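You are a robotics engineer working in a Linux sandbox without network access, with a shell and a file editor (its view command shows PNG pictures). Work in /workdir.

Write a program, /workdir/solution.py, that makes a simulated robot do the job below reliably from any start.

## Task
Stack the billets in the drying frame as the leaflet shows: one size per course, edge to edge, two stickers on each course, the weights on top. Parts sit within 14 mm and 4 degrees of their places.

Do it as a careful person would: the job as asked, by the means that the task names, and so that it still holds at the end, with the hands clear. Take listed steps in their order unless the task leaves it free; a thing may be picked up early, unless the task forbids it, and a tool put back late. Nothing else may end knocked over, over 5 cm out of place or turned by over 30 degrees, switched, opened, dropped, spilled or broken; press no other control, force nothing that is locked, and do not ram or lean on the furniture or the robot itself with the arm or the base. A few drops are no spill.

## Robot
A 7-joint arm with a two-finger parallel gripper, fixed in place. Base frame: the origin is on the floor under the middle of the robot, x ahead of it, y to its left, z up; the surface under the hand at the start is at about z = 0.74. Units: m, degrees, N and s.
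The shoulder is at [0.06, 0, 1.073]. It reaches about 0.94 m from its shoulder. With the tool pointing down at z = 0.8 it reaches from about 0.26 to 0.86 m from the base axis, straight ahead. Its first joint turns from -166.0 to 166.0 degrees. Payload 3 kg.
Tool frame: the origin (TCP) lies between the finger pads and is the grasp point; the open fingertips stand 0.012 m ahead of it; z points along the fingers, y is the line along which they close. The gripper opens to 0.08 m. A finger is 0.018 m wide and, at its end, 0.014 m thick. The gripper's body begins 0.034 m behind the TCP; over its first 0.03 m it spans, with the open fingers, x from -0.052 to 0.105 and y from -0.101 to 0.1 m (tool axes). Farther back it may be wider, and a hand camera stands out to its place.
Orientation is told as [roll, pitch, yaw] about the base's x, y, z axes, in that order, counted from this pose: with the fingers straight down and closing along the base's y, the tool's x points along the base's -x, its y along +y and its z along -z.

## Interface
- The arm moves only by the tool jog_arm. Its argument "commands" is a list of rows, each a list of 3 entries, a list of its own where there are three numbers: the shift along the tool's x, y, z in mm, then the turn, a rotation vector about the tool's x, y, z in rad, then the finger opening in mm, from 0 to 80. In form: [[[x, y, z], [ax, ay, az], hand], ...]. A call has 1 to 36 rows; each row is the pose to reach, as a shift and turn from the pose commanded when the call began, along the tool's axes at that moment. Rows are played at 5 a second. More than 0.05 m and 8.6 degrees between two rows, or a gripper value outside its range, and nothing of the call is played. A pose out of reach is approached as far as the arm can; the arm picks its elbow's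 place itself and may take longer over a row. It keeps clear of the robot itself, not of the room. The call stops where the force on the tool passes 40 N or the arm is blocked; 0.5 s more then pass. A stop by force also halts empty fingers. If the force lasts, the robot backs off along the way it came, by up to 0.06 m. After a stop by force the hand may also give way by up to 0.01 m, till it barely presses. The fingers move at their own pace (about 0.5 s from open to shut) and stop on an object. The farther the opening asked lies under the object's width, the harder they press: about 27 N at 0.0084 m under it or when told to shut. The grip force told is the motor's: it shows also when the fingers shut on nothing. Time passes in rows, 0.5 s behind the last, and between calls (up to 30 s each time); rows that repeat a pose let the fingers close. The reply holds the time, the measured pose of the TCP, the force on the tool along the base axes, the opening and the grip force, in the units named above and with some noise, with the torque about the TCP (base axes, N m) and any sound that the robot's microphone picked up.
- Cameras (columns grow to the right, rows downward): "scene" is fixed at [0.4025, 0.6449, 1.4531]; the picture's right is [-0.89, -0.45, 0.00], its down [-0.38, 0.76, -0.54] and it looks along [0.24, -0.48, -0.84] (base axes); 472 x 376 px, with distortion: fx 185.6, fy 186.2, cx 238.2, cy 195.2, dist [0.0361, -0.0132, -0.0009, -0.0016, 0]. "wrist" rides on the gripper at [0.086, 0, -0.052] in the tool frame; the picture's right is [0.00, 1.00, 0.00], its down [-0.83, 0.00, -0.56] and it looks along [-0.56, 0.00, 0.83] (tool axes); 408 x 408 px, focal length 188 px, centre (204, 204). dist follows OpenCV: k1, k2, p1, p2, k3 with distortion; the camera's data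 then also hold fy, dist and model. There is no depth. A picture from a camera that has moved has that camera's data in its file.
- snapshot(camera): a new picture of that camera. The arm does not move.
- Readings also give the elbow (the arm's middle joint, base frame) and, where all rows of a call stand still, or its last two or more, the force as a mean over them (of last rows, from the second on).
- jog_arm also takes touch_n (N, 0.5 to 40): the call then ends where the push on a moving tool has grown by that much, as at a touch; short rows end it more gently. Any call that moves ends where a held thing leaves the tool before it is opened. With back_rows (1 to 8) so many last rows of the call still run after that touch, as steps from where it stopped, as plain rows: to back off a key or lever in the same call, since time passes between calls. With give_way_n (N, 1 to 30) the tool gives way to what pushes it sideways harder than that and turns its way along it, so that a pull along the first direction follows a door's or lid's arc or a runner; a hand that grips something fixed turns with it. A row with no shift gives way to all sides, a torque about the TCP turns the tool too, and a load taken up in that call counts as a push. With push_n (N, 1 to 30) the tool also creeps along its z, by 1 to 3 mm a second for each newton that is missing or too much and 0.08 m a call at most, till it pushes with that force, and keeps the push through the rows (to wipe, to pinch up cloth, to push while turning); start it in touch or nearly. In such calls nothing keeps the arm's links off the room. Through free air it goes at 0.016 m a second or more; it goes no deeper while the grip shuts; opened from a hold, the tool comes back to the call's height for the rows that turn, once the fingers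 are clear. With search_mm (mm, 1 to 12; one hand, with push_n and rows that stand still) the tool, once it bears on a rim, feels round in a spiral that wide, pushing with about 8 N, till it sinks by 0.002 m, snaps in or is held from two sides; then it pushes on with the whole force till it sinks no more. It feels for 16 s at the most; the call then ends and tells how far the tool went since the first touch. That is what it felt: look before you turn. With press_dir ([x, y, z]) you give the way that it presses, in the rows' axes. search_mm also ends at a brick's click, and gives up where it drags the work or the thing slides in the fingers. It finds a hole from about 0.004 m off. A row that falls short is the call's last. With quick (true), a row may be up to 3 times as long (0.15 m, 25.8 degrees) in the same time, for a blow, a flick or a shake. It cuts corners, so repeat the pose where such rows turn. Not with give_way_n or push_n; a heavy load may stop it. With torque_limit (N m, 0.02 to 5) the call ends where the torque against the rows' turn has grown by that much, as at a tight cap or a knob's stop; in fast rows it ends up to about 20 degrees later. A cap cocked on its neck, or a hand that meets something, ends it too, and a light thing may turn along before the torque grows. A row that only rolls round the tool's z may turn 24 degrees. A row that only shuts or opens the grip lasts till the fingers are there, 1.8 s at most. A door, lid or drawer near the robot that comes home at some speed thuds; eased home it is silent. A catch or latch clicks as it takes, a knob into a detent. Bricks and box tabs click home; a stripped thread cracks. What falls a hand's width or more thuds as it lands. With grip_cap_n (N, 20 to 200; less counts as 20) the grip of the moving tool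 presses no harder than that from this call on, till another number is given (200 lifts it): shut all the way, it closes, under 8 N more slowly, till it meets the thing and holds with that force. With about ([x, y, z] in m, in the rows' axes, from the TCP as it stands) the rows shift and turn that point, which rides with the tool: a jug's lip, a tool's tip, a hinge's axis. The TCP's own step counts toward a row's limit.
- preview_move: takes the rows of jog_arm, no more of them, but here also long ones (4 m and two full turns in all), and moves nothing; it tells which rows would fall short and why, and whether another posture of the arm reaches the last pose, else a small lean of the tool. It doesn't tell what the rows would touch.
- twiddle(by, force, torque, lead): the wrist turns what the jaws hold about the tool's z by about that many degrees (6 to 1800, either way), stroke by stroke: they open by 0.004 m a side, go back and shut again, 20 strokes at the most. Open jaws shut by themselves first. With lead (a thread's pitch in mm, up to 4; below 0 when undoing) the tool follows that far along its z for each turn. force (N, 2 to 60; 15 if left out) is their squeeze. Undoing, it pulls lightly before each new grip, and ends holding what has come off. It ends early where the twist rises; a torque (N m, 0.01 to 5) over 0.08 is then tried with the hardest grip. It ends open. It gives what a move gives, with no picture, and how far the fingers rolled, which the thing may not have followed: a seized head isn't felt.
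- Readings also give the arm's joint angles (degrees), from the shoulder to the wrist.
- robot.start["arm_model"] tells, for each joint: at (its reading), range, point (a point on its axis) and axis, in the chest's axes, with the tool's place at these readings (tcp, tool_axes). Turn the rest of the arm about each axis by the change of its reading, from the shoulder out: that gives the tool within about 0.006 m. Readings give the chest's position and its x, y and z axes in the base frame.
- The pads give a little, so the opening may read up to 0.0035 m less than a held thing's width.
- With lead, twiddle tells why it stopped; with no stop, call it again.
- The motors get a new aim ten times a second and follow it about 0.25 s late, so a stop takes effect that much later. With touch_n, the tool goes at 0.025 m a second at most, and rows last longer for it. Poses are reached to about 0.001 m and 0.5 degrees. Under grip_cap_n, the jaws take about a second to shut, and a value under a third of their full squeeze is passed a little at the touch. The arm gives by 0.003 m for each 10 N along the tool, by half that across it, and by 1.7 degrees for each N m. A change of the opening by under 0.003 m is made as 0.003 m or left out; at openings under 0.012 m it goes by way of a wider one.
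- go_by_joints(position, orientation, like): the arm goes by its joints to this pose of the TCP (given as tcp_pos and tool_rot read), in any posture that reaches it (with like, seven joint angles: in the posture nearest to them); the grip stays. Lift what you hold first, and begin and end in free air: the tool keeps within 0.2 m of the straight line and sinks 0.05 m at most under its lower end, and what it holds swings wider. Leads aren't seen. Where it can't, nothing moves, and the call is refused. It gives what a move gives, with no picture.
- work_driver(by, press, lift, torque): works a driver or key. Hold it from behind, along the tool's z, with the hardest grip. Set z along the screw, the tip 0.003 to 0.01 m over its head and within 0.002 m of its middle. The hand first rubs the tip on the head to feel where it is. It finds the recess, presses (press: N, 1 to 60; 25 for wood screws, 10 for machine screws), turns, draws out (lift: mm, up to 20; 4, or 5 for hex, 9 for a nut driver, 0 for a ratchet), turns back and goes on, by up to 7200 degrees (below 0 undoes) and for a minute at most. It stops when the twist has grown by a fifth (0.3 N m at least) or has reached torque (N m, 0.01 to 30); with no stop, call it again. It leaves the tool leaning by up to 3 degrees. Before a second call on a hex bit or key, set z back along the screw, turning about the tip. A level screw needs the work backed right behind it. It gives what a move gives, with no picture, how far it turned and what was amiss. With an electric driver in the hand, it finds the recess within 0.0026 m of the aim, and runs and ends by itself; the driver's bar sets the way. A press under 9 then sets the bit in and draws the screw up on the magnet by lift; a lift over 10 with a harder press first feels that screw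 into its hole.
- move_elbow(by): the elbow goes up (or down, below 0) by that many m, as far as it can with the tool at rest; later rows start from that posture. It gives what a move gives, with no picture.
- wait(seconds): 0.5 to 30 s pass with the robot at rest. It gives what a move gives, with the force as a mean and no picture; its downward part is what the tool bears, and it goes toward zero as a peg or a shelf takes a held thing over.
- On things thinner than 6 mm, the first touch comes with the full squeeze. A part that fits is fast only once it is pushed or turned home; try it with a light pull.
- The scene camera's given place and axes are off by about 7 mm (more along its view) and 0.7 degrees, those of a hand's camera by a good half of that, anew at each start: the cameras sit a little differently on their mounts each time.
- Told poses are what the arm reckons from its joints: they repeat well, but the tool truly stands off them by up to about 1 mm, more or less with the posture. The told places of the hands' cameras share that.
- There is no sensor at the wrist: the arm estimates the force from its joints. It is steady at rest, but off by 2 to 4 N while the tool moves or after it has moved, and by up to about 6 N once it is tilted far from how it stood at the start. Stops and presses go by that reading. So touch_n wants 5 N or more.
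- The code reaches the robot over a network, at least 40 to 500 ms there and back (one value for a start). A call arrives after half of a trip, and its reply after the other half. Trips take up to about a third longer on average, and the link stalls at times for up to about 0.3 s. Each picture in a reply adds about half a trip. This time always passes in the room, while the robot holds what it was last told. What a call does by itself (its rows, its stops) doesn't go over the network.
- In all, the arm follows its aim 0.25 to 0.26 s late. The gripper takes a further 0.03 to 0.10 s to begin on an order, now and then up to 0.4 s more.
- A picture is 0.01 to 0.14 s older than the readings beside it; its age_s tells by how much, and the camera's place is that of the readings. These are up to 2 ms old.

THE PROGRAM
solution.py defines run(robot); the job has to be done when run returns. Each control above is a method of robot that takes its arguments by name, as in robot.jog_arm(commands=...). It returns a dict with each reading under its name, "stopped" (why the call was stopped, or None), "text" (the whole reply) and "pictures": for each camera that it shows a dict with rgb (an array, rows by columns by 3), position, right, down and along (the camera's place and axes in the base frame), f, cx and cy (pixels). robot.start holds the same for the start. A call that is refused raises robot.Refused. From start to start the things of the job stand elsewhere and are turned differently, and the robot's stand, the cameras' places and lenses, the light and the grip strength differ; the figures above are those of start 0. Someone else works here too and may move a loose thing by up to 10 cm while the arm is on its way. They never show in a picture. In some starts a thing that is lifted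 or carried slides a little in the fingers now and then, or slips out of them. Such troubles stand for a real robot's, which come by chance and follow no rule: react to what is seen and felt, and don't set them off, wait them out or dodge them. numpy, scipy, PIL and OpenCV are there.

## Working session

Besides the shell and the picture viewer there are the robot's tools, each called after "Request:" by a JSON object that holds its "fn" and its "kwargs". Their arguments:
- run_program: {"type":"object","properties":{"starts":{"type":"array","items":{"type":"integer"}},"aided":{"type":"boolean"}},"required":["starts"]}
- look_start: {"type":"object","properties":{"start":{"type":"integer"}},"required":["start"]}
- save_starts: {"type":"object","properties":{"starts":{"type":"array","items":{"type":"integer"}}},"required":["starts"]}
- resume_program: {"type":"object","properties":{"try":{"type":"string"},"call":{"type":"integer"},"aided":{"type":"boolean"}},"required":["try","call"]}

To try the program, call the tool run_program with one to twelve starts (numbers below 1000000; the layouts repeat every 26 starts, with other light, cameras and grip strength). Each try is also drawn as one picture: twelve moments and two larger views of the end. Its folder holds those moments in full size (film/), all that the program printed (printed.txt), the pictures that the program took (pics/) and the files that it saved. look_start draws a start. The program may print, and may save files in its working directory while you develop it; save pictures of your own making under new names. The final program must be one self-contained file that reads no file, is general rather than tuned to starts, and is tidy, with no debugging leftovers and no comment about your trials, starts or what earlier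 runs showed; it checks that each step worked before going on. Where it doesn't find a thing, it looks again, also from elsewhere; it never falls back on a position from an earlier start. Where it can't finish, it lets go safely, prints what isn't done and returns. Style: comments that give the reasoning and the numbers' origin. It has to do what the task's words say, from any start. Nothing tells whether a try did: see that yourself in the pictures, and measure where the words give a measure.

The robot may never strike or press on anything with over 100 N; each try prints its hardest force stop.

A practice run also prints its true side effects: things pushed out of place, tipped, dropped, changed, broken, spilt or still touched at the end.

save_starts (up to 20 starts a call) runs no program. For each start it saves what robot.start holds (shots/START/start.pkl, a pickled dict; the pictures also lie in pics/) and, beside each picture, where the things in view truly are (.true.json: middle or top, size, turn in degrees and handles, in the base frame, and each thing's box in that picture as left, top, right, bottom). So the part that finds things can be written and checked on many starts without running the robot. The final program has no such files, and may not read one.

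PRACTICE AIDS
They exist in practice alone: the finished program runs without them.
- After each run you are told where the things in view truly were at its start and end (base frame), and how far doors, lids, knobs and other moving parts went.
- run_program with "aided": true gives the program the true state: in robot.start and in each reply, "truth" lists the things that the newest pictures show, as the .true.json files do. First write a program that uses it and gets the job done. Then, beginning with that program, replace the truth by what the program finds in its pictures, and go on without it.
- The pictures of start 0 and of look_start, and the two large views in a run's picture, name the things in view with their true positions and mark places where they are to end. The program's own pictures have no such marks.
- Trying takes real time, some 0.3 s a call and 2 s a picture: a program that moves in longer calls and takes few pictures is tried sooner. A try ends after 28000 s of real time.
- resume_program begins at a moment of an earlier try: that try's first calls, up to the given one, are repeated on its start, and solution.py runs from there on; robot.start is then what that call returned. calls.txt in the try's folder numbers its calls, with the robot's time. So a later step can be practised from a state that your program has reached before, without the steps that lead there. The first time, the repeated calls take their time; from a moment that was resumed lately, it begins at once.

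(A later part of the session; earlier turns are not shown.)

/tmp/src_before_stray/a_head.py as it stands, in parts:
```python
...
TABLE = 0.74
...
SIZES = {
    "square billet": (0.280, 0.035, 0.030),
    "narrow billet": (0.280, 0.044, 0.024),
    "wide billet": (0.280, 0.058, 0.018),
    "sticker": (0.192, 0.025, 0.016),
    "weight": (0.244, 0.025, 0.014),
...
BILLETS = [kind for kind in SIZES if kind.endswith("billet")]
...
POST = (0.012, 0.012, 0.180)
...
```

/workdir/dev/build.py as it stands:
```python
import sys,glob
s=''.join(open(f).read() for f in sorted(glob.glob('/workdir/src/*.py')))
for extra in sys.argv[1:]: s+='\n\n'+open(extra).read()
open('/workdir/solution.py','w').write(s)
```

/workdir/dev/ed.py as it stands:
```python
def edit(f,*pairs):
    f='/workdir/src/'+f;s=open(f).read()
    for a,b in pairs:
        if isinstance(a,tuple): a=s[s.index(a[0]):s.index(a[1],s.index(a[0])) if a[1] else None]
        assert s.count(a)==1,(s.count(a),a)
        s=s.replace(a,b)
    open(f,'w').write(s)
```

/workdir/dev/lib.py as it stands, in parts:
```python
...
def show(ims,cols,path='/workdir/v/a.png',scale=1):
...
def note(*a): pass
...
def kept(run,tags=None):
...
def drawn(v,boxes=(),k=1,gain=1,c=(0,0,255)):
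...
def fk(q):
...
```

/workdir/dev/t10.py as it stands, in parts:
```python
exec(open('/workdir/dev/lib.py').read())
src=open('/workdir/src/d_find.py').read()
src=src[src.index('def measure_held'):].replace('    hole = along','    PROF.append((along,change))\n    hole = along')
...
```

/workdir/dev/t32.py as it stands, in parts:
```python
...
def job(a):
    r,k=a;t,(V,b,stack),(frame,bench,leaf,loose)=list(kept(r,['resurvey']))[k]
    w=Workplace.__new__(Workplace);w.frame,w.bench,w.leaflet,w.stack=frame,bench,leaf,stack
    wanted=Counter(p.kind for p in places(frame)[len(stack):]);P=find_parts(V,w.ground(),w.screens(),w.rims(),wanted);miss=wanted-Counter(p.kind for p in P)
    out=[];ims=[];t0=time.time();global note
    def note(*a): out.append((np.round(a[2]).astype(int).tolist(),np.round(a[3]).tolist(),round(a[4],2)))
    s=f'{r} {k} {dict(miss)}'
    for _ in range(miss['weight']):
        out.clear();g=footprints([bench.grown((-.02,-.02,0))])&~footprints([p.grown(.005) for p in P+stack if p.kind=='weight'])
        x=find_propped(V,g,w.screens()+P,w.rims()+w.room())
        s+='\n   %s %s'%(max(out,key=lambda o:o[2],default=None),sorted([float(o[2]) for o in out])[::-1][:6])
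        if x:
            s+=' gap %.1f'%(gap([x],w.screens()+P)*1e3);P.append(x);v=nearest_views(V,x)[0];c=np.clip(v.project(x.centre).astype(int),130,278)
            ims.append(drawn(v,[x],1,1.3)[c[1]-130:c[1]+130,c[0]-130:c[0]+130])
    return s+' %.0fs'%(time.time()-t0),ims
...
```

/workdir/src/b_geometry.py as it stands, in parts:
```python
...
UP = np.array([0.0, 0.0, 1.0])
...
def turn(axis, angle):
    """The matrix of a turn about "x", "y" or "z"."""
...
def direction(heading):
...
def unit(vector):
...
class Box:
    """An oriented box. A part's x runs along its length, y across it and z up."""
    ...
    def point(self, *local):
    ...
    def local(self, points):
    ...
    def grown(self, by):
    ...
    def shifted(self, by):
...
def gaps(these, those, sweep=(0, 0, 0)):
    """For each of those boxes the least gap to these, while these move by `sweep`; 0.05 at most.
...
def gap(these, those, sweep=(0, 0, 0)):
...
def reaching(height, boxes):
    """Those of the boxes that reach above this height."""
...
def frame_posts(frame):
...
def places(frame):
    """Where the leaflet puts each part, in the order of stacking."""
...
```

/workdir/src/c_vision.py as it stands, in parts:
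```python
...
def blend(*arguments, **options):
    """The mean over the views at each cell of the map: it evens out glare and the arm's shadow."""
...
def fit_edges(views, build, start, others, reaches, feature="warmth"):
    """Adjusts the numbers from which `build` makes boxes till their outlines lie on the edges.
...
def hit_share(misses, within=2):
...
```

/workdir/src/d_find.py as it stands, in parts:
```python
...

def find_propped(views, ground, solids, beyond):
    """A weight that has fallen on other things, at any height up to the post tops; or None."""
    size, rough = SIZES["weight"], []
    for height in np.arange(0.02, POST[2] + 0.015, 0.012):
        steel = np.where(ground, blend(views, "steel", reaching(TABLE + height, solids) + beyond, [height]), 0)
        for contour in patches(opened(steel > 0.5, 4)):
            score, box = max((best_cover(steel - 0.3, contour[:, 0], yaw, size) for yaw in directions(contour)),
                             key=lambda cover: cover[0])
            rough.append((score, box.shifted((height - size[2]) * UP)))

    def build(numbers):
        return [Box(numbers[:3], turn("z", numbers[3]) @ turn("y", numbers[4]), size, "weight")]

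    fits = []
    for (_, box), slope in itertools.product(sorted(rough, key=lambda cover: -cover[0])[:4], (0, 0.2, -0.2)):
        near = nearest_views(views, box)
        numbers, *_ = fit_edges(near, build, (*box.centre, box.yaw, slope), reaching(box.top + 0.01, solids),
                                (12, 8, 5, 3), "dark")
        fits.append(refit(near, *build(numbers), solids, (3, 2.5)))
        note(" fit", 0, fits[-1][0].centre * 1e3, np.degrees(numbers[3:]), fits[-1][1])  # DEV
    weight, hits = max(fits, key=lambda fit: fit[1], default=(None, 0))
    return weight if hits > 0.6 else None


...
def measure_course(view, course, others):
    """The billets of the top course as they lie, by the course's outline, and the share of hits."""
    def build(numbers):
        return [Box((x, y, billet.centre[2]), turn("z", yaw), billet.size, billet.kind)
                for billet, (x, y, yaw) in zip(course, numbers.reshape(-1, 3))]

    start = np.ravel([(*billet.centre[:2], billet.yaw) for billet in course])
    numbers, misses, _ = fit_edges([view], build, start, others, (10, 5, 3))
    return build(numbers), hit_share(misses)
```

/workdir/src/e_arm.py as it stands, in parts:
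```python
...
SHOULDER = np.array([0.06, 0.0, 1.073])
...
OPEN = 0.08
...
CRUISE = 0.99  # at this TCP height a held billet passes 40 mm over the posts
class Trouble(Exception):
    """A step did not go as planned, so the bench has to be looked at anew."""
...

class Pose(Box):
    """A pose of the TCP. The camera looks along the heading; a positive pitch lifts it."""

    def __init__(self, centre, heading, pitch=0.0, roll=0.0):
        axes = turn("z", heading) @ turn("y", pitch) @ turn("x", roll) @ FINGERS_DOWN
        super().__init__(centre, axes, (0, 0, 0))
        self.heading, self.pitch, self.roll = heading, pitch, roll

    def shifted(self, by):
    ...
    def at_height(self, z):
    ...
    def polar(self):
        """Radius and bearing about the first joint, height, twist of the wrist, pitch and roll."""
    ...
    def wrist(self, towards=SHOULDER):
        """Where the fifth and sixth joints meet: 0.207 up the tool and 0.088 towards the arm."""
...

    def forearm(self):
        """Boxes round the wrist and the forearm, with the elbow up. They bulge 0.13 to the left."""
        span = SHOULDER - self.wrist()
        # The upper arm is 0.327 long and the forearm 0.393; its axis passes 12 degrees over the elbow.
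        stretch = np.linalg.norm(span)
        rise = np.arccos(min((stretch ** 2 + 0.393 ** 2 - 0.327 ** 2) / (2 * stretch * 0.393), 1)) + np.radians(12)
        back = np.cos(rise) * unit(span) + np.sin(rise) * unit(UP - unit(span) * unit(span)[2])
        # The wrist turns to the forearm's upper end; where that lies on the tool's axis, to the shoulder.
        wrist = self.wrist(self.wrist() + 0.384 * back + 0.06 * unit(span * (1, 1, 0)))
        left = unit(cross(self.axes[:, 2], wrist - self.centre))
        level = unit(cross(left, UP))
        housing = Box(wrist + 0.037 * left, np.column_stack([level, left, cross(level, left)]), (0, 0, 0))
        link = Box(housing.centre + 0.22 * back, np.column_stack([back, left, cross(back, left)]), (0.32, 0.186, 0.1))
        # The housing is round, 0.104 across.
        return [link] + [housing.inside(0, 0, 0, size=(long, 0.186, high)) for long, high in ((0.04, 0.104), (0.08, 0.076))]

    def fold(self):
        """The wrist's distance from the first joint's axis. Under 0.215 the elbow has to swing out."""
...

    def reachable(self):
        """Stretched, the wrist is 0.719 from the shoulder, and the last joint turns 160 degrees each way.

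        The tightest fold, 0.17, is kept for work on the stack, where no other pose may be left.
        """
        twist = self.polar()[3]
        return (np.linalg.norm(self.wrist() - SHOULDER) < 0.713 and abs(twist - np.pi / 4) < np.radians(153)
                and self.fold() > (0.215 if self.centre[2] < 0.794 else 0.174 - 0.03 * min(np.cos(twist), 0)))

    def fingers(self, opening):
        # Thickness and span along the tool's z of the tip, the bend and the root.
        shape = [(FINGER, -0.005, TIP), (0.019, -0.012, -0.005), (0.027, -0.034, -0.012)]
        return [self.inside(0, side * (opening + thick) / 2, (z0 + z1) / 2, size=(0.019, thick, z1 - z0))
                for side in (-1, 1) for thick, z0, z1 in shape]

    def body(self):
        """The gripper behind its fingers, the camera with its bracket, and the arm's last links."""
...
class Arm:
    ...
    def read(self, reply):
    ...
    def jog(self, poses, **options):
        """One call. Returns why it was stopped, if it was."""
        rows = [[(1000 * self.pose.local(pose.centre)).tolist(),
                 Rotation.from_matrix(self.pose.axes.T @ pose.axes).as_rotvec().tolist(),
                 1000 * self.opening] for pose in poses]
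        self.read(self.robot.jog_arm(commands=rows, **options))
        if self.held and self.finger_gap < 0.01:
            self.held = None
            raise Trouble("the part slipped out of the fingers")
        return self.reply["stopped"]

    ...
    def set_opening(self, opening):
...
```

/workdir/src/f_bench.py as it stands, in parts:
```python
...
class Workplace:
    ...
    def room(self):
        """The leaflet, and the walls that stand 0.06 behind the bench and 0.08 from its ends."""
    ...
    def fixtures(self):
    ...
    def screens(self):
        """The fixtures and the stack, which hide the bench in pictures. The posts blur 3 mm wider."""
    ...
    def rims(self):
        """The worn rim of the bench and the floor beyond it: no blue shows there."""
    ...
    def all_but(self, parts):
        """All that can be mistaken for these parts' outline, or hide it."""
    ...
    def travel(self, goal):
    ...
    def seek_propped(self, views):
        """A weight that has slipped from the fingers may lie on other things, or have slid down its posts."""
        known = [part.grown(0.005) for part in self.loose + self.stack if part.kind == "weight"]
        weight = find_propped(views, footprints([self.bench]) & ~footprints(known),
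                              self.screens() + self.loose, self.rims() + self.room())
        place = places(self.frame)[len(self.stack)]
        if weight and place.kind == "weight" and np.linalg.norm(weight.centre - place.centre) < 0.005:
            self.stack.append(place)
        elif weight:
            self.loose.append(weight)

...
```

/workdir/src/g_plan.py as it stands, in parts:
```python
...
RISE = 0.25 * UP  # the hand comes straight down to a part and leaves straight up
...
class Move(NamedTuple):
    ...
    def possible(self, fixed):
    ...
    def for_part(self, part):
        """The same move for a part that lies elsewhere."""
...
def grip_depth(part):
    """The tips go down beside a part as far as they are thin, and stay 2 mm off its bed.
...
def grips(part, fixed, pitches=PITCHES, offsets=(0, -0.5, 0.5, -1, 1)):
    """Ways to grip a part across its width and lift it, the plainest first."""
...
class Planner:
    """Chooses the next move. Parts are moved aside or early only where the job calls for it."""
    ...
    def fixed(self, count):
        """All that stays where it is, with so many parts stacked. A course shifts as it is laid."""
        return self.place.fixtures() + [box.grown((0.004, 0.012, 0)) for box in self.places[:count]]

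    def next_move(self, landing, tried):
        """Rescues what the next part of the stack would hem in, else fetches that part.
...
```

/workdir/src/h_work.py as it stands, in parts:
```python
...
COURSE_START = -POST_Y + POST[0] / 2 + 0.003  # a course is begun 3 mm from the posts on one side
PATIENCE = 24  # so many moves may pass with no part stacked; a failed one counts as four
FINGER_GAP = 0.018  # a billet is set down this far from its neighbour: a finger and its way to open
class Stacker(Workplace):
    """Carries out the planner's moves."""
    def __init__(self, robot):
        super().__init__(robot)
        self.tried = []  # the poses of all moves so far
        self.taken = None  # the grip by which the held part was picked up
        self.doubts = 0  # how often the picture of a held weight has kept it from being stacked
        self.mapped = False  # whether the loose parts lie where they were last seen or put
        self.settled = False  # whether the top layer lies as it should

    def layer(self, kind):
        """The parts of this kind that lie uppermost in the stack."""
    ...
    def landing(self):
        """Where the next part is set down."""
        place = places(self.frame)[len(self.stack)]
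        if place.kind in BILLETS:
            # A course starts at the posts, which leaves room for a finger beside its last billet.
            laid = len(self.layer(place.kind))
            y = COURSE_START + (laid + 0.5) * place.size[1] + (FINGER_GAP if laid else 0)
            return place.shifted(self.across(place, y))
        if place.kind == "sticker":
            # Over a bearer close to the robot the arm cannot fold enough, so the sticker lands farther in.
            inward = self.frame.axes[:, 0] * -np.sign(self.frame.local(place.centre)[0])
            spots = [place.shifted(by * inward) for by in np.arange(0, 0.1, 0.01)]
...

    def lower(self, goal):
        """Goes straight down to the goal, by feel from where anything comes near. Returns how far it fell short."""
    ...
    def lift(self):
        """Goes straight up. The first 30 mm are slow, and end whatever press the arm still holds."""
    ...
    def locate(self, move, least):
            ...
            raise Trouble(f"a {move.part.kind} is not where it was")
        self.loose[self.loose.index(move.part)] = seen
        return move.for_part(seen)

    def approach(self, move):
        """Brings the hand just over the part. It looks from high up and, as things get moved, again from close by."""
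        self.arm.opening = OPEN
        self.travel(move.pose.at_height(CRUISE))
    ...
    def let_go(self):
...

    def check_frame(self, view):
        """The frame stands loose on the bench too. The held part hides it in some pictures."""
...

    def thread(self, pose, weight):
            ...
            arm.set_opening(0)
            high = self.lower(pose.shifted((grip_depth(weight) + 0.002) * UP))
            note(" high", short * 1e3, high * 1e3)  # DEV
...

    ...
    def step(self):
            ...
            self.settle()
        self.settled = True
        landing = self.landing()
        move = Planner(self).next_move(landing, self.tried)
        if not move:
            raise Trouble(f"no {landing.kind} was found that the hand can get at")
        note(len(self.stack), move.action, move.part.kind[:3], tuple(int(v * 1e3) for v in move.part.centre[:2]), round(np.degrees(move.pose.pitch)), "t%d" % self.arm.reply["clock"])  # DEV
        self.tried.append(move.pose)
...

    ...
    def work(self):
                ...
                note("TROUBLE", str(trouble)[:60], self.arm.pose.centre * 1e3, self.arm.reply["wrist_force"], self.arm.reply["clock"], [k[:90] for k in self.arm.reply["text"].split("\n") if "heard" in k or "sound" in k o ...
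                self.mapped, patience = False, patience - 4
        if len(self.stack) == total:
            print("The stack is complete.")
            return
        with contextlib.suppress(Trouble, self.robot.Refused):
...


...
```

```bash
cd /workdir && f(){ sed -E 's/ unwind \([^)]*\) -> \([^)]*\)/ UW/g' | cut -c1-$1; }; echo == 9; sed -n 2,20p runs/038_start9/log.txt | f 330; echo == 14; grep -B3 -A3 -m1 "came down" runs/038_start14/log.txt | f 330; echo == 8; tail -9 runs/038_start8/log.txt | f 400; grep -m4 "^survey {'w" runs/038_start8/log.txt | f 300
```

```text
== 9
survey {} ()
0 stack squ (275 -428) 0 t66 see (-0.13 0.25) -0.11 1.0 see (-1.8 0.14) -0.01 0.99 grip 34.7 21.9 T (2 0 0) 0 down (0.62 -0.29 0.20)
1 carry wei (615 -394) 14 t131 see (0.16 -0.95) 0.23 0.89 see (0.02 -0.05) -0.20 1.0 grip 25.0 22.0 DROP (448.4 -431.2 990.3)
TROUBLE the part slipped out of the fingers (395.5 -430.4 989.8) (0.60 -0.30 0.60) 156.9 () frame (0.01 -0.20) -0.01 562 0.86
survey {} ((narrow billet (304.6 -337.7) 24.0) (weight (558.6 -398.0) 14.0))
1 carry sti (780 -185) 0 t216 see (-0.62 -0.23) -0.18 1.0 see (0.06 -0.09) -0.04 1.0 grip 24.6 22.1 down (0.05 -0.27 -0.80)
1 carry sti (402 -569) 7 t266 see (-0.68 0.52) 0.12 1.0 see (-0.06 0.04) -0.00 1.0 grip 24.6 21.8 down (0.15 -0.61 0.24)
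1 carry sti (447 -610) 0 t311 see (-0.68 -0.45) -0.12 1.0 see (0.08 0.01) 0.08 1.0 grip 24.6 21.6 down (-0.04 -0.30 0.00)
1 stack squ (130 -498) 0 t350 see (-0.29 0.04) 0.07 1.0 see (0.85 0.16) -0.22 0.98 grip 34.7 22.6 T (-1 0 0) 0 STOP (0.10 0.20 3.8) (0.60 -1.3 -0.70) (0.56 -0.08 -0.04) STOP (0.40 0.00 3.0) (0.40 0.20 1.1) (0.36 -0.07 0.05)
TROUBLE the part did not come to rest where it should (441.3 -262.5 811.7) (0.40 0.20 1.1) 391.4 () STOP (-0.15 -0.05 10.5) (0.20 -0.70 2.6) (0.49 -0.03 -0.10) STOP (-0.25 -0.15 10.5) (0.00 0.00 1.6) (0.25 -0.19 -0.09) frame (0.05 -0.13) -0.03 563 0.88
survey {} ((square billet (131.0 -499.5) 30.0))
1 stack squ (131 -499) 7 t460 see (0.07 0.50) -0.07 1.0 see (1.5 -0.05) -0.02 1.0 grip 34.7 22.2 T (-2 0 0) 0 STOP (-0.17 -0.54 3.0) (0.10 0.40 2.3) (0.33 -0.12 -0.09) STOP (0.13 -0.34 3.1) (-0.50 -0.20 1.7) (0.27 -0.21 -0.03)
TROUBLE the part did not come to rest where it should (441.5 -263.4 812.9) (-0.50 -0.20 1.7) 505.2 () STOP (-0.61 -0.27 2.5) (0.90 -0.40 -1.2) (0.30 -0.07 -0.08) frame (0.00 -0.21) -0.00 560 0.90
survey {} ((square billet (130.5 -500.3) 30.0))
1 stack squ (130 -500) -7 t578 see (-0.09 -0.10) 0.10 1.0 see (1.3 -0.02) -0.15 1.0 grip 34.7 22.0 T (-2 0 0) 0 STOP (0.26 0.04 3.0) (0.50 -0.30 0.90) (0.36 -0.13 -0.04) down (0.16 -0.16 16.1) push 0.76 -3.6 False
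2 stack squ (602 23) 0 t648 see (0.11 0.05) 0.09 1.0 see (-1.9 0.11) -0.00 1.0 grip 34.7 22.5 T (1 0 0) 0 down (0.20 0.41 0.30) push 0.89 -1.7 False
3 stack squ (-9 -602) 0 t704 see (-0.13 0.87) 0.27 0.99 see (-0.05 -0.25) -0.18 0.98 grip 34.7 22.5 T (0 0 0) 0 down (0.40 0.11 0.10) push 0.24 -1.9 False
4 stack squ (758 50) 0 t765 see (0.04 0.17) 0.07 1.0 see (-0.86 0.28) 0.02 1.0 grip 34.7 21.7 T (1 0 0) -1 down (-0.20 0.01 -0.40) push 0.33 -1.9 False push 0.48 -3.1 False course 0.88 ((0 1) (1 0) (0 0) (-1 0) (1 -1)) T (-18 -1 0) -1 T (1 -1 0) -1 T (1 -1 0) -1 T (-1 -1 0) -1 T (1 -1 0) -1
5 stack sti (190 -335) 14 t861 see (0.56 0.04) -0.00 1.0 see (-0.15 -0.02) 0.09 1.0 grip 24.6 21.9 T (-1 0 0) 0 down (0.20 0.57 0.28) T (1 0 0) 0
== 14
10 carry wei (515 -251) 14 t662 see (0.65 0.90) -0.07 1.0 see (0.15 -0.14) 0.00 1.0 grip 24.9 21.1 down (0.16 0.02 -0.42)
10 drag nar (515 -174) 12 t704 see (-0.15 0.22) -0.04 0.73 see (0.62 0.61) -0.23 1.0 top (-0.14 -0.58 -0.09) dragged (0.56 0.58 0.00) (-2.8 2.7 11.1) None
10 stack nar (517 -229) 0 t731 see (-0.30 -7.8) -1.8 1.0 see (-0.43 0.09) -0.05 1.0 STOP (0.39 -1.0 75.9) (-3.0 -3.9 3.7) (0.65 -0.45 0.12) STOP (0.99 -0.63 77.1) (-1.8 -6.8 5.0) (1.2 -0.33 0.04)
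TROUBLE the hand came down on something (491.1 -222.2 836.8) (-1.8 -6.8 5.0) 747.2 () frame (0.71 -0.67) -0.34 116 1.0
survey {} ()
10 stack nar (517 -221) 22 t801 see (0.41 0.24) 0.05 1.0 see (-0.81 0.18) -0.01 1.0 grip 43.9 19.9 T (1 -1 0) 0 down (0.89 0.04 -0.23) push -0.03 -0.97 False push 0.78 -1.5 False course 1.0 ((-2 -1) (0 0) (-4 0) (-1 -3)) T (-1 -2 0) 1 T (0 -2 0) 1 T (-2 -2 0) 1 T (0 -2 0) 1
11 stack sti (791 -273) -7 t874 see (0.31 0.04) 0.05 1.0 see (-0.40 0.68) 0.09 0.96 grip 24.5 19.9 T (0 0 0) 0 down (0.47 -0.30 0.24) T (0 0 0) 1
== 8
survey {} ()
19 drag wei (545 174) 12 t2514 see (0.47 0.46) 0.11 0.71 see (-0.14 0.63) -0.04 1.0 top (0.24 0.56 0.91) dragged (2.3 -3.8 0.40) (-0.10 -2.8 0.90) stopped in row 15: the force on the tool passed its limit at 40 N (the readings are from after the stop); the commanded pose is now the measured one
19 stack wei (533 225) 22 t2541 see (-1.4 -2.6) 0.24 1.0 see (0.50 0.33) 0.02 0.92 grip 24.8 38.2
TROUBLE the part slipped out of the fingers (535.2 223.6 787.9) (-0.10 -1.2 1.1) 2558.7 () frame (0.15 0.12) -0.05 62 0.98
survey {} ()
19 stack wei (532 223) 22 t2622 see (0.71 -0.50) -0.02 1.0 see (-0.21 0.33) 0.04 0.90
TROUBLE stopped in row 5: the arm was blocked (forearm on something  (533.2 224.5 794.5) (-0.10 -1.3 -1.5) 2641.6 () frame (0.16 0.21) -0.05 62 1.0
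survey {} ((weight (490.0 268.2) 14.0))
19 stack wei (489 268) 22 t2711 see (-0.02 -0.03) 0.02 1.0 see (0.48 0.13) -0.05 0.90 grip 24.8 38.0 held (2.4 0.53) (1.1 0.21) 99.8 50 thread (0.51 -0.10 -0.53) thread (0.51 -0.10 -0.53)
survey {'weight': 1} ()
survey {'weight': 1} () fit 0 (774.4 -32.0 747.0) (82.8 0.04) 0.00 fit 0 (774.4 -32.0 747.0) (82.8 0.06) 0.00 fit 0 (774.4 -32.0 747.0) (82.8 0.02) 0.00 fit 0 (774.4 -32.0 747.0) (82.8 0.04) 0.00 fit 0 (774.4 -32.0 747.0) (82.8 0.06) 0.00 fit 0 (774.4 -32.0 747.0) (82.8 0.02) 0.00 fit 0 (774.4 -32.0
survey {'weight': 1} ((weight (733.9 -64.9) 14.0))
survey {'weight': 1} ((weight (734.0 -64.9) 14.0)) fit 0 (734.0 -65.0 747.1) (82.8 -0.07) 0.00 fit 0 (734.0 -65.0 747.1) (82.8 -0.06) 0.00 fit 0 (734.0 -65.0 747.1) (82.8 -0.09) 0.00 fit 0 (734.0 -65.0 747.1) (82.8 -0.07) 0.00 fit 0 (734.0 -65.0 747.1) (82.8 -0.06) 0.00 fit 0 (733.9 -65.0 747.1) (82
```

```bash
cd /workdir && cat > dev/t36.py <<'EOF'
exec(open('/workdir/dev/lib.py').read())
A=np.loadtxt('runs/038_start8/post.txt')
K=list(kept('038_start8',['resurvey']));t,(V,b,stack),(frame,bench,leaf,loose)=K[-2]
for r in A[((A[:,0]>2550)&(A[:,0]<2559))|((A[:,0]>2628)&(A[:,0]<2644))]:
    p=Pose(r[1:4],*np.radians(r[4:7][::-1]));P,Ax,t=fk(r[7:14])
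    print(r[0],np.round(r[1:4]*1e3),r[4:7],np.round(r[7:14]),'wrist',np.round(P[5]*1e3),'model',np.round(p.wrist()*1e3),'gaps',np.round(gaps(frame_posts(frame)+stack,p.body())*1e3), 'elb',round((r[14:17]-p.wrist())@direction(p.polar()[1]+np.pi/2)*1e3))
print([np.round(x.centre*1e3) for x in frame_posts(frame)])
print(np.round(P*1e3),np.round(Ax,2));print([(np.round(b.centre*1e3),np.round(b.axes.T,2)) for b in p.forearm()[:2]])
EOF
python dev/t36.py
```

```text
2550.3 [536. 223. 837.] [ 0.1 21.9 14.9] [ 18.  28.   6. 115.   1.  59.   9.] wrist [ 536.  209. 1063.] model [ 536.  208. 1062.] gaps [41. 50. 50. 50. 50. 50. 50. 50.] elb -3
2551.8 [535. 223. 838.] [-0.4 21.9 14.7] [ 19.  28.   6. 115.   0.  60.   9.] wrist [ 535.  210. 1062.] model [ 536.  209. 1062.] gaps [42. 50. 50. 50. 50. 50. 50. 50.] elb -4
2553.4 [536. 224. 792.] [ 0.1 21.9 14.9] [ 19.  33.   6. 114.   0.  55.   9.] wrist [ 536.  210. 1016.] model [ 536.  209. 1016.] gaps [44. 50. 50. 50. 50. 50. 50. 50.] elb -6
2556.1 [535. 224. 757.] [ 0.2 22.3 15.3] [ 19.  38.   6. 113.   0.  52.   9.] wrist [537. 210. 982.] model [537. 210. 982.] gaps [48. 50. 50. 50. 50. 50. 50. 50.] elb -8
2557.3 [536. 224. 758.] [ 0.1 22.3 15.2] [ 19.  38.   6. 112.   0.  52.   9.] wrist [538. 210. 982.] model [537. 210. 982.] gaps [48. 50. 50. 50. 50. 50. 50. 50.] elb -8
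2558.7 [535. 224. 788.] [ 0.2 22.2 15.3] [ 19.  34.   6. 114.   0.  55.   9.] wrist [ 537.  210. 1013.] model [ 537.  209. 1012.] gaps [44. 50. 50. 50. 50. 50. 50. 50.] elb -7
2629.8 [ 601. -159. 1000.] [-0.3 17.9 84.3] [-20.   7.   8. 122. -24.  51. -81.] wrist [ 519. -100. 1201.] model [ 521.  -76. 1193.] gaps [50. 50. 50. 50. 50. 50. 50. 50.] elb -53
2633.8 [530. 223. 991.] [-1.000e-01  2.200e+01 -1.648e+02] [   4.   -5.   21.  146.   -6.   18. -164.] wrist [ 386.  158. 1151.] model [ 383.  164. 1150.] gaps [50. 50. 50. 50. 50. 50. 50. 50.] elb 1
2635.8 [531. 222. 872.] [ 1.000e-01  2.200e+01 -1.649e+02] [   7.   14.   11.  142.  -54.    4. -124.] wrist [ 431.  120. 1045.] model [ 385.  163. 1032.] gaps [42. 50. 50. 50. 50. 50. 50. 50.] elb -42
2638.5 [531. 222. 838.] [ 1.00e-01  2.20e+01 -1.65e+02] [  15.   20.    1.  138.  -69.    1. -110.] wrist [ 451.  116. 1018.] model [385. 162. 997.] gaps [42. 50. 50. 50. 50. 50. 41. 50.] elb -39
2639.9 [531. 223. 838.] [ 1.00e-01  2.20e+01 -1.65e+02] [  15.   20.    1.  138.  -69.    1. -110.] wrist [ 451.  116. 1018.] model [385. 162. 997.] gaps [42. 50. 50. 50. 50. 50. 41. 50.] elb -39
2641.6 [533. 224. 794.] [ 1.000e-01  2.220e+01 -1.649e+02] [ 25.  28.  -9. 130. -92.  -3. -85.] wrist [487. 121. 989.] model [387. 163. 954.] gaps [44. 50. 50. 50. 50. 50. 38. 18.] elb -22
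2643.0 [532. 224. 824.] [ 1.00e-01  2.20e+01 -1.65e+02] [  19.   22.   -3.  136.  -74.   -0. -104.] wrist [ 460.  117. 1008.] model [386. 163. 984.] gaps [43. 50. 50. 50. 50. 50. 33. 39.] elb -33
[array([589.,  70., 830.]), array([ 592., -142.,  830.]), array([389.,  68., 830.]), array([ 392., -144.,  830.])]
[[  60.    0. 1073.]
 [  60.    0. 1073.]
 [ 174.   40. 1365.]
 [ 247.   61. 1333.]
 [ 460.  117. 1008.]
 [ 460.  117. 1008.]
 [ 495.  215.  916.]] [[ 0.    0.    1.  ]
 [-0.33  0.94  0.  ]
 [ 0.36  0.13  0.92]
 [-0.28  0.96 -0.02]
 [ 0.36  0.09 -0.93]
 [-0.93  0.   -0.36]
 [ 0.36  0.1  -0.93]]
[(array([ 329.,  143., 1194.]), array([[-0.21, -0.11,  0.97],
       [-0.69,  0.69, -0.2 ],
       [-0.65, -0.72, -0.22]])), (array([376., 167., 980.]), array([[ 0.71,  0.71, -0.  ],
       [-0.69,  0.69, -0.2 ],
       [-0.14,  0.14,  0.98]]))]
```

```bash
cd /workdir && cat > dev/t37.py <<'EOF'
exec(open('/workdir/dev/lib.py').read())
R=[]
for f in glob.glob('runs/03[368]_*/post.txt'):
    A=np.loadtxt(f);last=None
    for i,r in enumerate(A[:-1]):
        if r[3]<.93 and r[3]<=A[i+1,3]-.02 and A[i-1,3]<r[3]+.05:
            p=Pose(r[1:4],*np.radians(r[4:7][::-1]));P,Ax,t=fk(r[7:14]);F=p.forearm()
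            span=SHOULDER-p.wrist();back=F[0].axes[:,0];toward=unit(p.wrist()-p.point(0,0,-.207))
            bend=np.degrees(np.arctan2(back@toward,back@-p.axes[:,2]))
            wm=F[1].centre-.037*F[1].axes[:,1]
            R.append((bend,r[12],np.linalg.norm(P[5]-wm)*1e3,r[11],r[3],np.degrees(p.pitch)))
R=np.array(R);print(len(R))
for lo,hi in zip([-40,-10,0,5,10,15,20,25,30,40,60],[-10,0,5,10,15,20,25,30,40,60,120]):
    m=(R[:,0]>=lo)&(R[:,0]<hi)
    if m.any(): print(lo,hi,m.sum(),'j6',np.round(np.percentile(R[m,1],[0,50,100])),'dev',np.round(np.percentile(R[m,2],[50,90,99,100])),'high',(R[m,4]>.795).sum())
EOF
python dev/t37.py
```

```text
2545
-40 -10 8 j6 [-14.  -7.  12.] dev [56. 71. 81. 82.] high 1
-10 0 28 j6 [-9. -0. 24.] dev [ 29.  63. 107. 112.] high 12
0 5 21 j6 [ 0.  4. 24.] dev [18. 36. 45. 45.] high 7
5 10 43 j6 [ 5. 10. 24.] dev [12. 30. 43. 44.] high 14
10 15 161 j6 [10. 14. 21.] dev [13. 34. 44. 51.] high 80
15 20 293 j6 [15. 19. 27.] dev [11. 30. 43. 46.] high 204
20 25 366 j6 [20. 24. 35.] dev [ 9. 26. 40. 50.] high 265
25 30 390 j6 [25. 28. 38.] dev [ 5. 19. 32. 37.] high 285
30 40 573 j6 [30. 35. 48.] dev [ 6. 18. 27. 52.] high 346
40 60 585 j6 [39. 49. 67.] dev [ 6. 16. 29. 45.] high 173
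60 120 77 j6 [60. 63. 80.] dev [ 6. 11. 22. 22.] high 16
```

```bash
cd /workdir && cat > dev/t38.py <<'EOF'
exec(open('/workdir/dev/lib.py').read())
import os
def mc(view,course,others,R):
    def build(numbers):
        return [Box((x, y, billet.centre[2]), turn("z", yaw), billet.size, billet.kind) for billet, (x, y, yaw) in zip(course, numbers.reshape(-1, 3))]
    start = np.ravel([(*billet.centre[:2], billet.yaw) for billet in course])
    numbers, misses, e = fit_edges([view], build, start, others, R)
    return build(numbers), hit_share(misses)
I=[]
for r,k in [('038_start9',0),('038_start14',2),('038_start14',1)]:
    t,(v,c0,stack),(frame,bench,leaf,loose)=list(kept(r,['course']))[k]
    w=Stacker.__new__(Stacker);w.frame,w.bench,w.leaflet,w.stack,w.loose=frame,bench,leaf,stack,loose
    course=w.layer(c0.kind)
    for R in [(10,5,3),(20,10,5,3),(16,8,3)]:
        s,h=mc(v,course,w.all_but(course),R);print(r,R,round(h,2),[np.round(b.local(a.centre)[:2]*1e3).astype(int).tolist() for a,b in zip(s,course)])
    I.append(drawn(v,course,1,1))
show(I,3)
EOF
python dev/t38.py
```

```text
038_start9 (10, 5, 3) 0.88 [[0, 1], [1, 0], [0, 0], [-1, 0], [1, -1]]
038_start9 (20, 10, 5, 3) 1.0 [[-18, 2], [1, 0], [0, 0], [-1, 0], [1, -1]]
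038_start9 (16, 8, 3) 0.88 [[0, 1], [1, 0], [0, 0], [-1, 0], [1, -1]]
038_start14 (10, 5, 3) 1.0 [[-2, -1], [-1, 0], [-4, -2]]
038_start14 (20, 10, 5, 3) 1.0 [[-2, -1], [-1, 0], [-4, -2]]
038_start14 (16, 8, 3) 1.0 [[-2, -1], [-1, 0], [-4, -2]]
038_start14 (10, 5, 3) 1.0 [[-2, -1], [0, 0], [-4, 0], [-1, -3]]
038_start14 (20, 10, 5, 3) 1.0 [[-2, -1], [0, 0], [-4, 0], [-1, -3]]
038_start14 (16, 8, 3) 1.0 [[-2, -1], [0, 0], [-4, 0], [-1, -3]]
```

View /workdir/v/a.png

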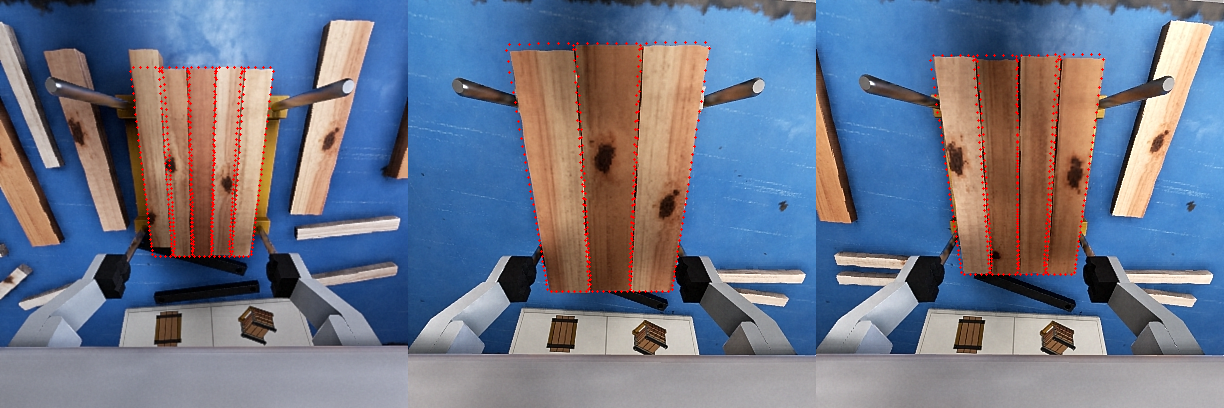

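```bash
cd /workdir && cat > /tmp/e.py <<'EOF'
exec(open('/workdir/dev/ed.py').read())
edit('d_find.py',
('''    numbers, misses, _ = fit_edges([view], build, start, others, (10, 5, 3))
    return build(numbers), hit_share(misses)''',
'''    # A wide search finds an end that stands far out, but may catch on other edges: it has to fit better.
    numbers, misses, _ = max((fit_edges([view], build, start, others, (reach, 5, 3)) for reach in (10, 24, 45)),
                             key=lambda fit: hit_share(fit[1]) - 2 * abs(fit[0] - start)[np.arange(len(start)) % 3 < 2].max())
    return build(numbers), hit_share(misses)'''))
EOF
python /tmp/e.py; cat > dev/t38.py <<'EOF'
exec(open('/workdir/dev/lib.py').read())
import os
from multiprocessing import Pool
def job(r):
  out=[]
  for t,(v,c0,stack),(frame,bench,leaf,loose) in kept(r,['course']):
    w=Stacker.__new__(Stacker);w.frame,w.bench,w.leaflet,w.stack,w.loose=frame,bench,leaf,stack,loose
    course=w.layer(c0.kind)
    s,h=measure_course(v,course,w.all_but(course));d=np.array([b.local(a.centre)[0]*1e3 for a,b in zip(s,course)])
    # shifted belief: the truth then stands out
    rng=np.random.default_rng(len(stack));e=[]
    for off in (.012,-.016,.022,-.03):
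        k=rng.integers(len(course));c=list(course);c[k]=c[k].shifted(off*c[k].axes[:,0]);s2,h2=measure_course(v,c,w.all_but(course));e.append(abs(s[k].local(s2[k].centre)[0])<.005)
    out.append((r,h,abs(d).max(),e))
  return out
with Pool(2) as p: R=sum(p.map(job,[os.path.basename(d) for d in glob.glob('runs/03[68]_*')]),[])
print(len(R),np.round(np.percentile([r[1] for r in R],[0,5,50]),2),[(r[0],round(r[1],2),round(r[2])) for r in R if r[2]>6],np.mean([r[3] for r in R],0))
EOF
OMP_NUM_THREADS=1 python dev/t38.py
```

```text
60 [0.99 1.   1.  ] [('038_start9', np.float64(1.0), 18)] [0.9        0.85       0.71666667 0.4       ]
```

```bash
cd /workdir && cat > /tmp/e.py <<'EOF'
exec(open('/workdir/dev/ed.py').read())
edit('d_find.py',
(('''    numbers, misses, _ = max((fit_edges([view], build''','''    return build(numbers), hit_share(misses)'''),
'''    close, wide = (fit_edges([view], build, start, others, (reach, 5, 3)) for reach in (10, 28))
    numbers, misses, _ = wide if hit_share(wide[1]) > hit_share(close[1]) + 0.02 else close
'''),
('''def find_propped(views, ground, solids, beyond):
    """A weight that has fallen on other things, at any height up to the post tops; or None."""
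    size, rough = SIZES["weight"], []
    for height in np.arange(0.02, POST[2] + 0.015, 0.012):
        steel = np.where(ground, blend(views, "steel", reaching(TABLE + height, solids) + beyond, [height]), 0)
''','''def find_propped(views, solids, beyond):
    """A weight that has fallen on the solids, at any height up to the post tops; or None.

    The other weight and what lies beyond the bench are as dark, so they are left out.
    """
    size, rough = SIZES["weight"], []
    known = [solid.grown(0.002) for solid in solids if solid.kind == "weight"]
    for height in np.arange(0.02, POST[2] + 0.015, 0.012):
        steel = blend(views, "steel", reaching(TABLE + height, solids) + known + beyond, [height])
'''))
edit('f_bench.py',
(('''        known = [part.grown(0.005) for part in self.loose''','''        place = places(self.frame)[len(self.stack)]
        if weight and'''),
'''        weight = find_propped(views, self.screens() + self.loose, self.rims() + self.room())
'''))
edit('e_arm.py',
(('''    def forearm(self):''','''        # The wrist turns to the forearm's'''),
'''    def to_elbow(self):
        """The forearm's direction from the wrist, with the elbow up."""
        span = SHOULDER - self.wrist()
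        # The upper arm is 0.327 long and the forearm 0.393; its axis passes 12 degrees over the elbow.
        stretch = np.linalg.norm(span)
        rise = np.arccos(min((stretch ** 2 + 0.393 ** 2 - 0.327 ** 2) / (2 * stretch * 0.393), 1)) + np.radians(12)
        return np.cos(rise) * unit(span) + np.sin(rise) * unit(UP - unit(span) * unit(span)[2])

    def forearm(self):
        """Boxes round the wrist and the forearm. They bulge 0.13 to the left."""
        span, back = SHOULDER - self.wrist(), self.to_elbow()
'''),
(('''    def reachable(self):''','''    def fingers('''),
'''    def reachable(self):
        """Stretched, the wrist is 0.719 from the shoulder, and the last joint turns 160 degrees each way."""
        twist = self.polar()[3]
        if np.linalg.norm(self.wrist() - SHOULDER) > 0.713 or abs(twist - np.pi / 4) > np.radians(153):
            return False
        if self.centre[2] > 0.794:  # the tightest fold is kept for the stack, where no other pose may be left
            return self.fold() > 0.174 - 0.03 * min(np.cos(twist), 0)
        # With the tool in line with the forearm, the wrist's bulge may swing to any side, and into a post.
        return self.fold() > 0.215 and self.to_elbow() @ (self.wrist() - self.point(0, 0, -0.207)) > 0

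'''))
edit('g_plan.py',
('''        return self.place.fixtures() + [box.grown((0.004, 0.012, 0)) for box in self.places[:count]]''',
'''        return self.place.fixtures() + [box.grown((0.004, 0.012, 0)) if box.kind in BILLETS else box
                                        for box in self.places[:count]]'''))
edit('h_work.py',
('''        self.loose[self.loose.index(move.part)] = seen
        return move.for_part(seen)
''','''        self.loose[self.loose.index(move.part)] = seen
        move = move.for_part(seen)
        if move.room(self.fixtures() + self.stack).min() < -0.002:
            raise Trouble(f"the {seen.kind} lies too close to the frame for this move")
        return move
'''),
('PATIENCE = 24 ','PATIENCE = 40 '))
EOF
python /tmp/e.py; OMP_NUM_THREADS=1 python dev/t38.py; sed -i 's/x=find_propped(V,g,/x=find_propped(V,/' dev/t32.py; grep -n "def for_part" -A4 src/g_plan.py
```

```text
60 [0.98 1.   1.  ] [('038_start9', np.float64(0.98), 18)] [0.9        0.85       0.68333333 0.26666667]
38:    def for_part(self, part):
39-        """The same move for a part that lies elsewhere."""
40-        return self._replace(part=part, pose=self.pose.along_with(self.part, part))
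41-
42-    def put(self, goal, fixed):
```

```bash
cd /workdir && cat > /tmp/e.py <<'EOF'
exec(open('/workdir/dev/ed.py').read())
edit('e_arm.py',
('''class Pose(Box):''','''class Slipped(Trouble):
    """The held part has left the fingers."""


class Pose(Box):'''),
('raise Trouble("the part slipped out of the fingers")','raise Slipped("the part slipped out of the fingers")'))
edit('h_work.py',
('grip_depth(weight) + 0.002','grip_depth(self.taken.part) + 0.002'),
('''        self.settled = False  # whether the top layer lies as it should
''','''        self.settled = False  # whether the top layer lies as it should
        self.shaken = False  # whether a part may have fallen on the stack
'''),
('''    def check_frame(self, view):''','''    def centre_stickers(self):
        """A falling part may have knocked an uncovered sticker aside. Closing fingers draw it back."""
        arm = self.arm
        for sticker in (part for part in self.stack if part.kind == "sticker"):
            fixed = self.fixtures() + [part for part in self.stack if part is not sticker]
            wide = (grip._replace(opening=OPEN) for grip in grips(sticker, fixed, offsets=[0]))
            grip = next((grip for grip in wide if grip.possible(fixed)), None)
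            if grip and gap([sticker.grown(-0.003)], fixed, RISE) > 0:
                arm.opening = OPEN
                self.travel(grip.pose.at_height(CRUISE))
                if self.lower(grip.pose):
                    raise Trouble("a finger came down on the stack")
                arm.set_opening(0)
                gripped = arm.finger_gap
                note(" centred", gripped * 1e3)  # DEV
                self.let_go()
                self.lift()
                if abs(gripped - sticker.size[1]) > 0.0035:
                    raise Trouble("a sticker has been knocked from its place")

    def check_frame(self, view):'''),
('''        self.settled = True
        landing = self.landing()
''','''        self.settled = True
        if self.shaken and not any(part.propped for part in self.loose):
            self.centre_stickers()
            self.shaken = False
        landing = self.landing()
'''),
('''                self.mapped, patience = False, patience - 4
''','''                self.mapped, patience = False, patience - 4
                if isinstance(trouble, Slipped):  # half the frame, half a part and a stop's way make 0.3
                    self.shaken |= np.linalg.norm((self.arm.pose.centre - self.frame.centre)[:2]) < 0.3
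'''))
EOF
python /tmp/e.py; cat > dev/t39.py <<'EOF'
exec(open('/workdir/dev/lib.py').read())
for r,ks in [('038_start3',(1,-1)),('038_start9',(-1,)),('038_start14',(-1,)),('038_start20',(1,-1)),('038_start11',(-1,))]:
  K=list(kept(r,['resurvey']))
  for k in ks:
    t,(V,b,stack),(frame,bench,leaf,loose)=K[k]
    w=Stacker.__new__(Stacker);w.frame,w.bench,w.leaflet,w.stack,w.loose=frame,bench,leaf,stack,loose
    t0=time.time();m=Planner(w).next_move(w.landing(),[])
    print(r,len(stack),[np.round(frame.local(p.centre)*1e3) for p in loose],m and (m.action,np.round(frame.local(m.part.centre)*1e3),np.round(frame.local(m.goal.centre)*1e3),np.round(np.degrees(m.pose.pitch))),round(time.time()-t0))
EOF
OMP_NUM_THREADS=1 python dev/t39.py
```

```text
038_start3 18 [array([-79., 294.,   7.]), array([-66.,   7., 139.])] ('drag', array([-66.,   7., 139.]), array([-36.,   6., 139.]), np.float64(12.0)) 2
038_start3 19 [array([-66.,   7., 140.])] ('drag', array([-66.,   7., 140.]), array([-11.,   5., 140.]), np.float64(12.0)) 1
038_start9 19 [array([ 63.,  46., 140.])] ('drag', array([ 63.,  46., 140.]), array([ 33.,  51., 140.]), np.float64(12.0)) 1
038_start14 19 [array([-74.,  29., 141.])] None 2
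038_start20 18 [array([286., -39.,   7.]), array([-63.,  -7., 139.])] ('drag', array([-63.,  -7., 139.]), array([-33.,  -6., 139.]), np.float64(12.0)) 2
038_start20 18 [array([285., -39.,   7.]), array([-88.,  -9., 151.])] ('drag', array([285., -39.,   7.]), array([287., -69.,   7.]), np.float64(12.0)) 8
038_start11 19 [array([-128.,   -2.,  140.])] ('drag', array([-128.,   -2.,  140.]), array([-183.,    0.,  140.]), np.float64(-12.0)) 1
```

```bash
cd /workdir && cat dev/devtools.py dev/x_drop2.py > /tmp/extra.py && python dev/build.py /tmp/extra.py && OMP_NUM_THREADS=1 timeout 570 python dev/sim.py "[0]" "list(range(26))" | cut -c1-150
```

```text
0/0 ok Q cG dG 55/12 Q cG QQ cG dW 30/12 QssNNN dN 29/12 NssWW cW Ws ds 55/12 sGG (30s max 7)
1/0 ok Q cG cs dG 80/12 Q cG QQQssNNN dN 54/12 NssWW cG dW 30/25 WssGG (31s max 5)
2/0 ok QQQQ cN dQ 80/25 QssNNN dN 30/12 NssWW dW 30/12 Ws dG 30/12 cG ds 80/-17 sG dG 29/-12 G (46s max 3)
3/0 ok Q dW 54/12 Q cN cW QQ cG QssNNNNssWWWs ds 29/25 sG dG 55/12 G (27s max 2)
4/0 ok QQ cN cW QQQssNNNN ds 30/12 ssWWW ds 80/25 s ds 55/25 sG dG 55/0 G (22s max 2)
5/0 ok QQ cG QQ cs dG 55/12 QssNNN cG dN 55/12 Nss cG WW cG dW 55/38 WssGG (50s max 6)
6/0 ok  cG dG 29/0 cG ds 130/-12 ds 29/-12 QQ cN ds 55/0 QQ dQ 130/12 QssNNNNs ds 29/-12 sWW dW 54/-12 W ds 105/-12 s ds 30/12 sGG (93s max 19)
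7/0 ok QQ cN cW QQQssNNNNs ds 105/-28 sWWW ds 30/-12 s ds 80/25 sG dG 55/12 G (19s max 2)
8/0 ok Q cG Q dG 54/12 cG QQQssNNN dN 55/12 NssWW cG dW 30/25 WssGG (21s max 4)
9/0 ok Q cG dG 80/12 Q cG QQQssNNN cG dN 54/-12 NssWW dW 29/25 Ws ds 55/12 sGG (32s max 3)
10/0 ok  dG 155/12 QQ cG QQQssNNNNssWW dW 55/38 W ds 54/12 s ds 55/12 sGG (17s max 4)
11/0 ok  cQ cs cW Q cN QQQ cG dG 79/12 cG QssNNNNssWWW ds 104/12 s ds 80/25 sGG (26s max 3)
12/0 ok  cs cN Q cs cW QQQ cG dQ 30/12 QssNNNNssWWWssG dG 80/12 G (42s max 6)
13/0 ok  cs ds 30/-28 QQ cN dW 30/12 Q cW Q cQ QssNNNN ds 80/25 s ds 29/-12 sWWW ds 80/-28 s ds 80/25 sG dG 30/12 G (56s max 5)
14/0 ok Q cG QQQQssNNN cG dN 54/12 Ns ds 105/-17 sWWWs ds 80/25 sG cG G (22s max 3)
15/0 ok Q cQ cW QQQ cs dG 80/12 cG dG 80/12 cG QssNNNNssWWWssGG (34s max 5)
16/0 ok Q dW 30/12 Q dN 29/12 cW QQ cN QssNNNNs ds 30/12 sWWW ds 54/12 s ds 104/38 s dG 80/12 G dG 55/12 G (39s max 2)
17/0 ok Q cG QQQ dQ 29/12 QssNNN dN 55/12 NssWW dW 30/25 W ds 80/25 s ds 79/-28 sG dG 80/12 G (65s max 4)
18/0 ok QQ cN dW 30/12 Q cW QQ^208ssNNNN^208ssWWW^208s ds 55/12 sGG (13s max 2)
19/0 ok  cQ cN QQQQQssNNNNssWW dW 30/25 WssG dG 54/12 G (33s max 5)
20/0 ok QQ cG QQQssNNN cG dN 29/12 NssWW dW 54/38 Wss dG 104/12 GG (53s max 5)
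21/0 ok  cG dG 30/0 QQ cG QQQssNNN dN 54/12 NssWW dW 29/25 W ds 54/-12 s ds 79/25 sGG (55s max 11)
22/0 ok QQ cG QQQssNNN dN 54/12 NssWW dW 180/-12 W ds 54/-17 s ds 105/25 sG dG 55/-12 G (46s max 6)
23/0 ok QQQQQssNNN dN 54/-12 NssWW dW 54/25 WssG dG 55/12 G (32s max 2)
24/0 ok  cG dG 30/0 cs ds 30/38 QQ dG 30/25 cG QQQssNN dN 55/12 N dN 54/12 NssWW dW 54/25 Ws ds 79/25 sGG (61s max 13)
25/0 ok  cG QQQQQssNNN dN 54/12 NssWW dW 55/38 W ds 54/12 s ds 79/25 sG dG 30/12 G (47s max 3)
0 failed
```

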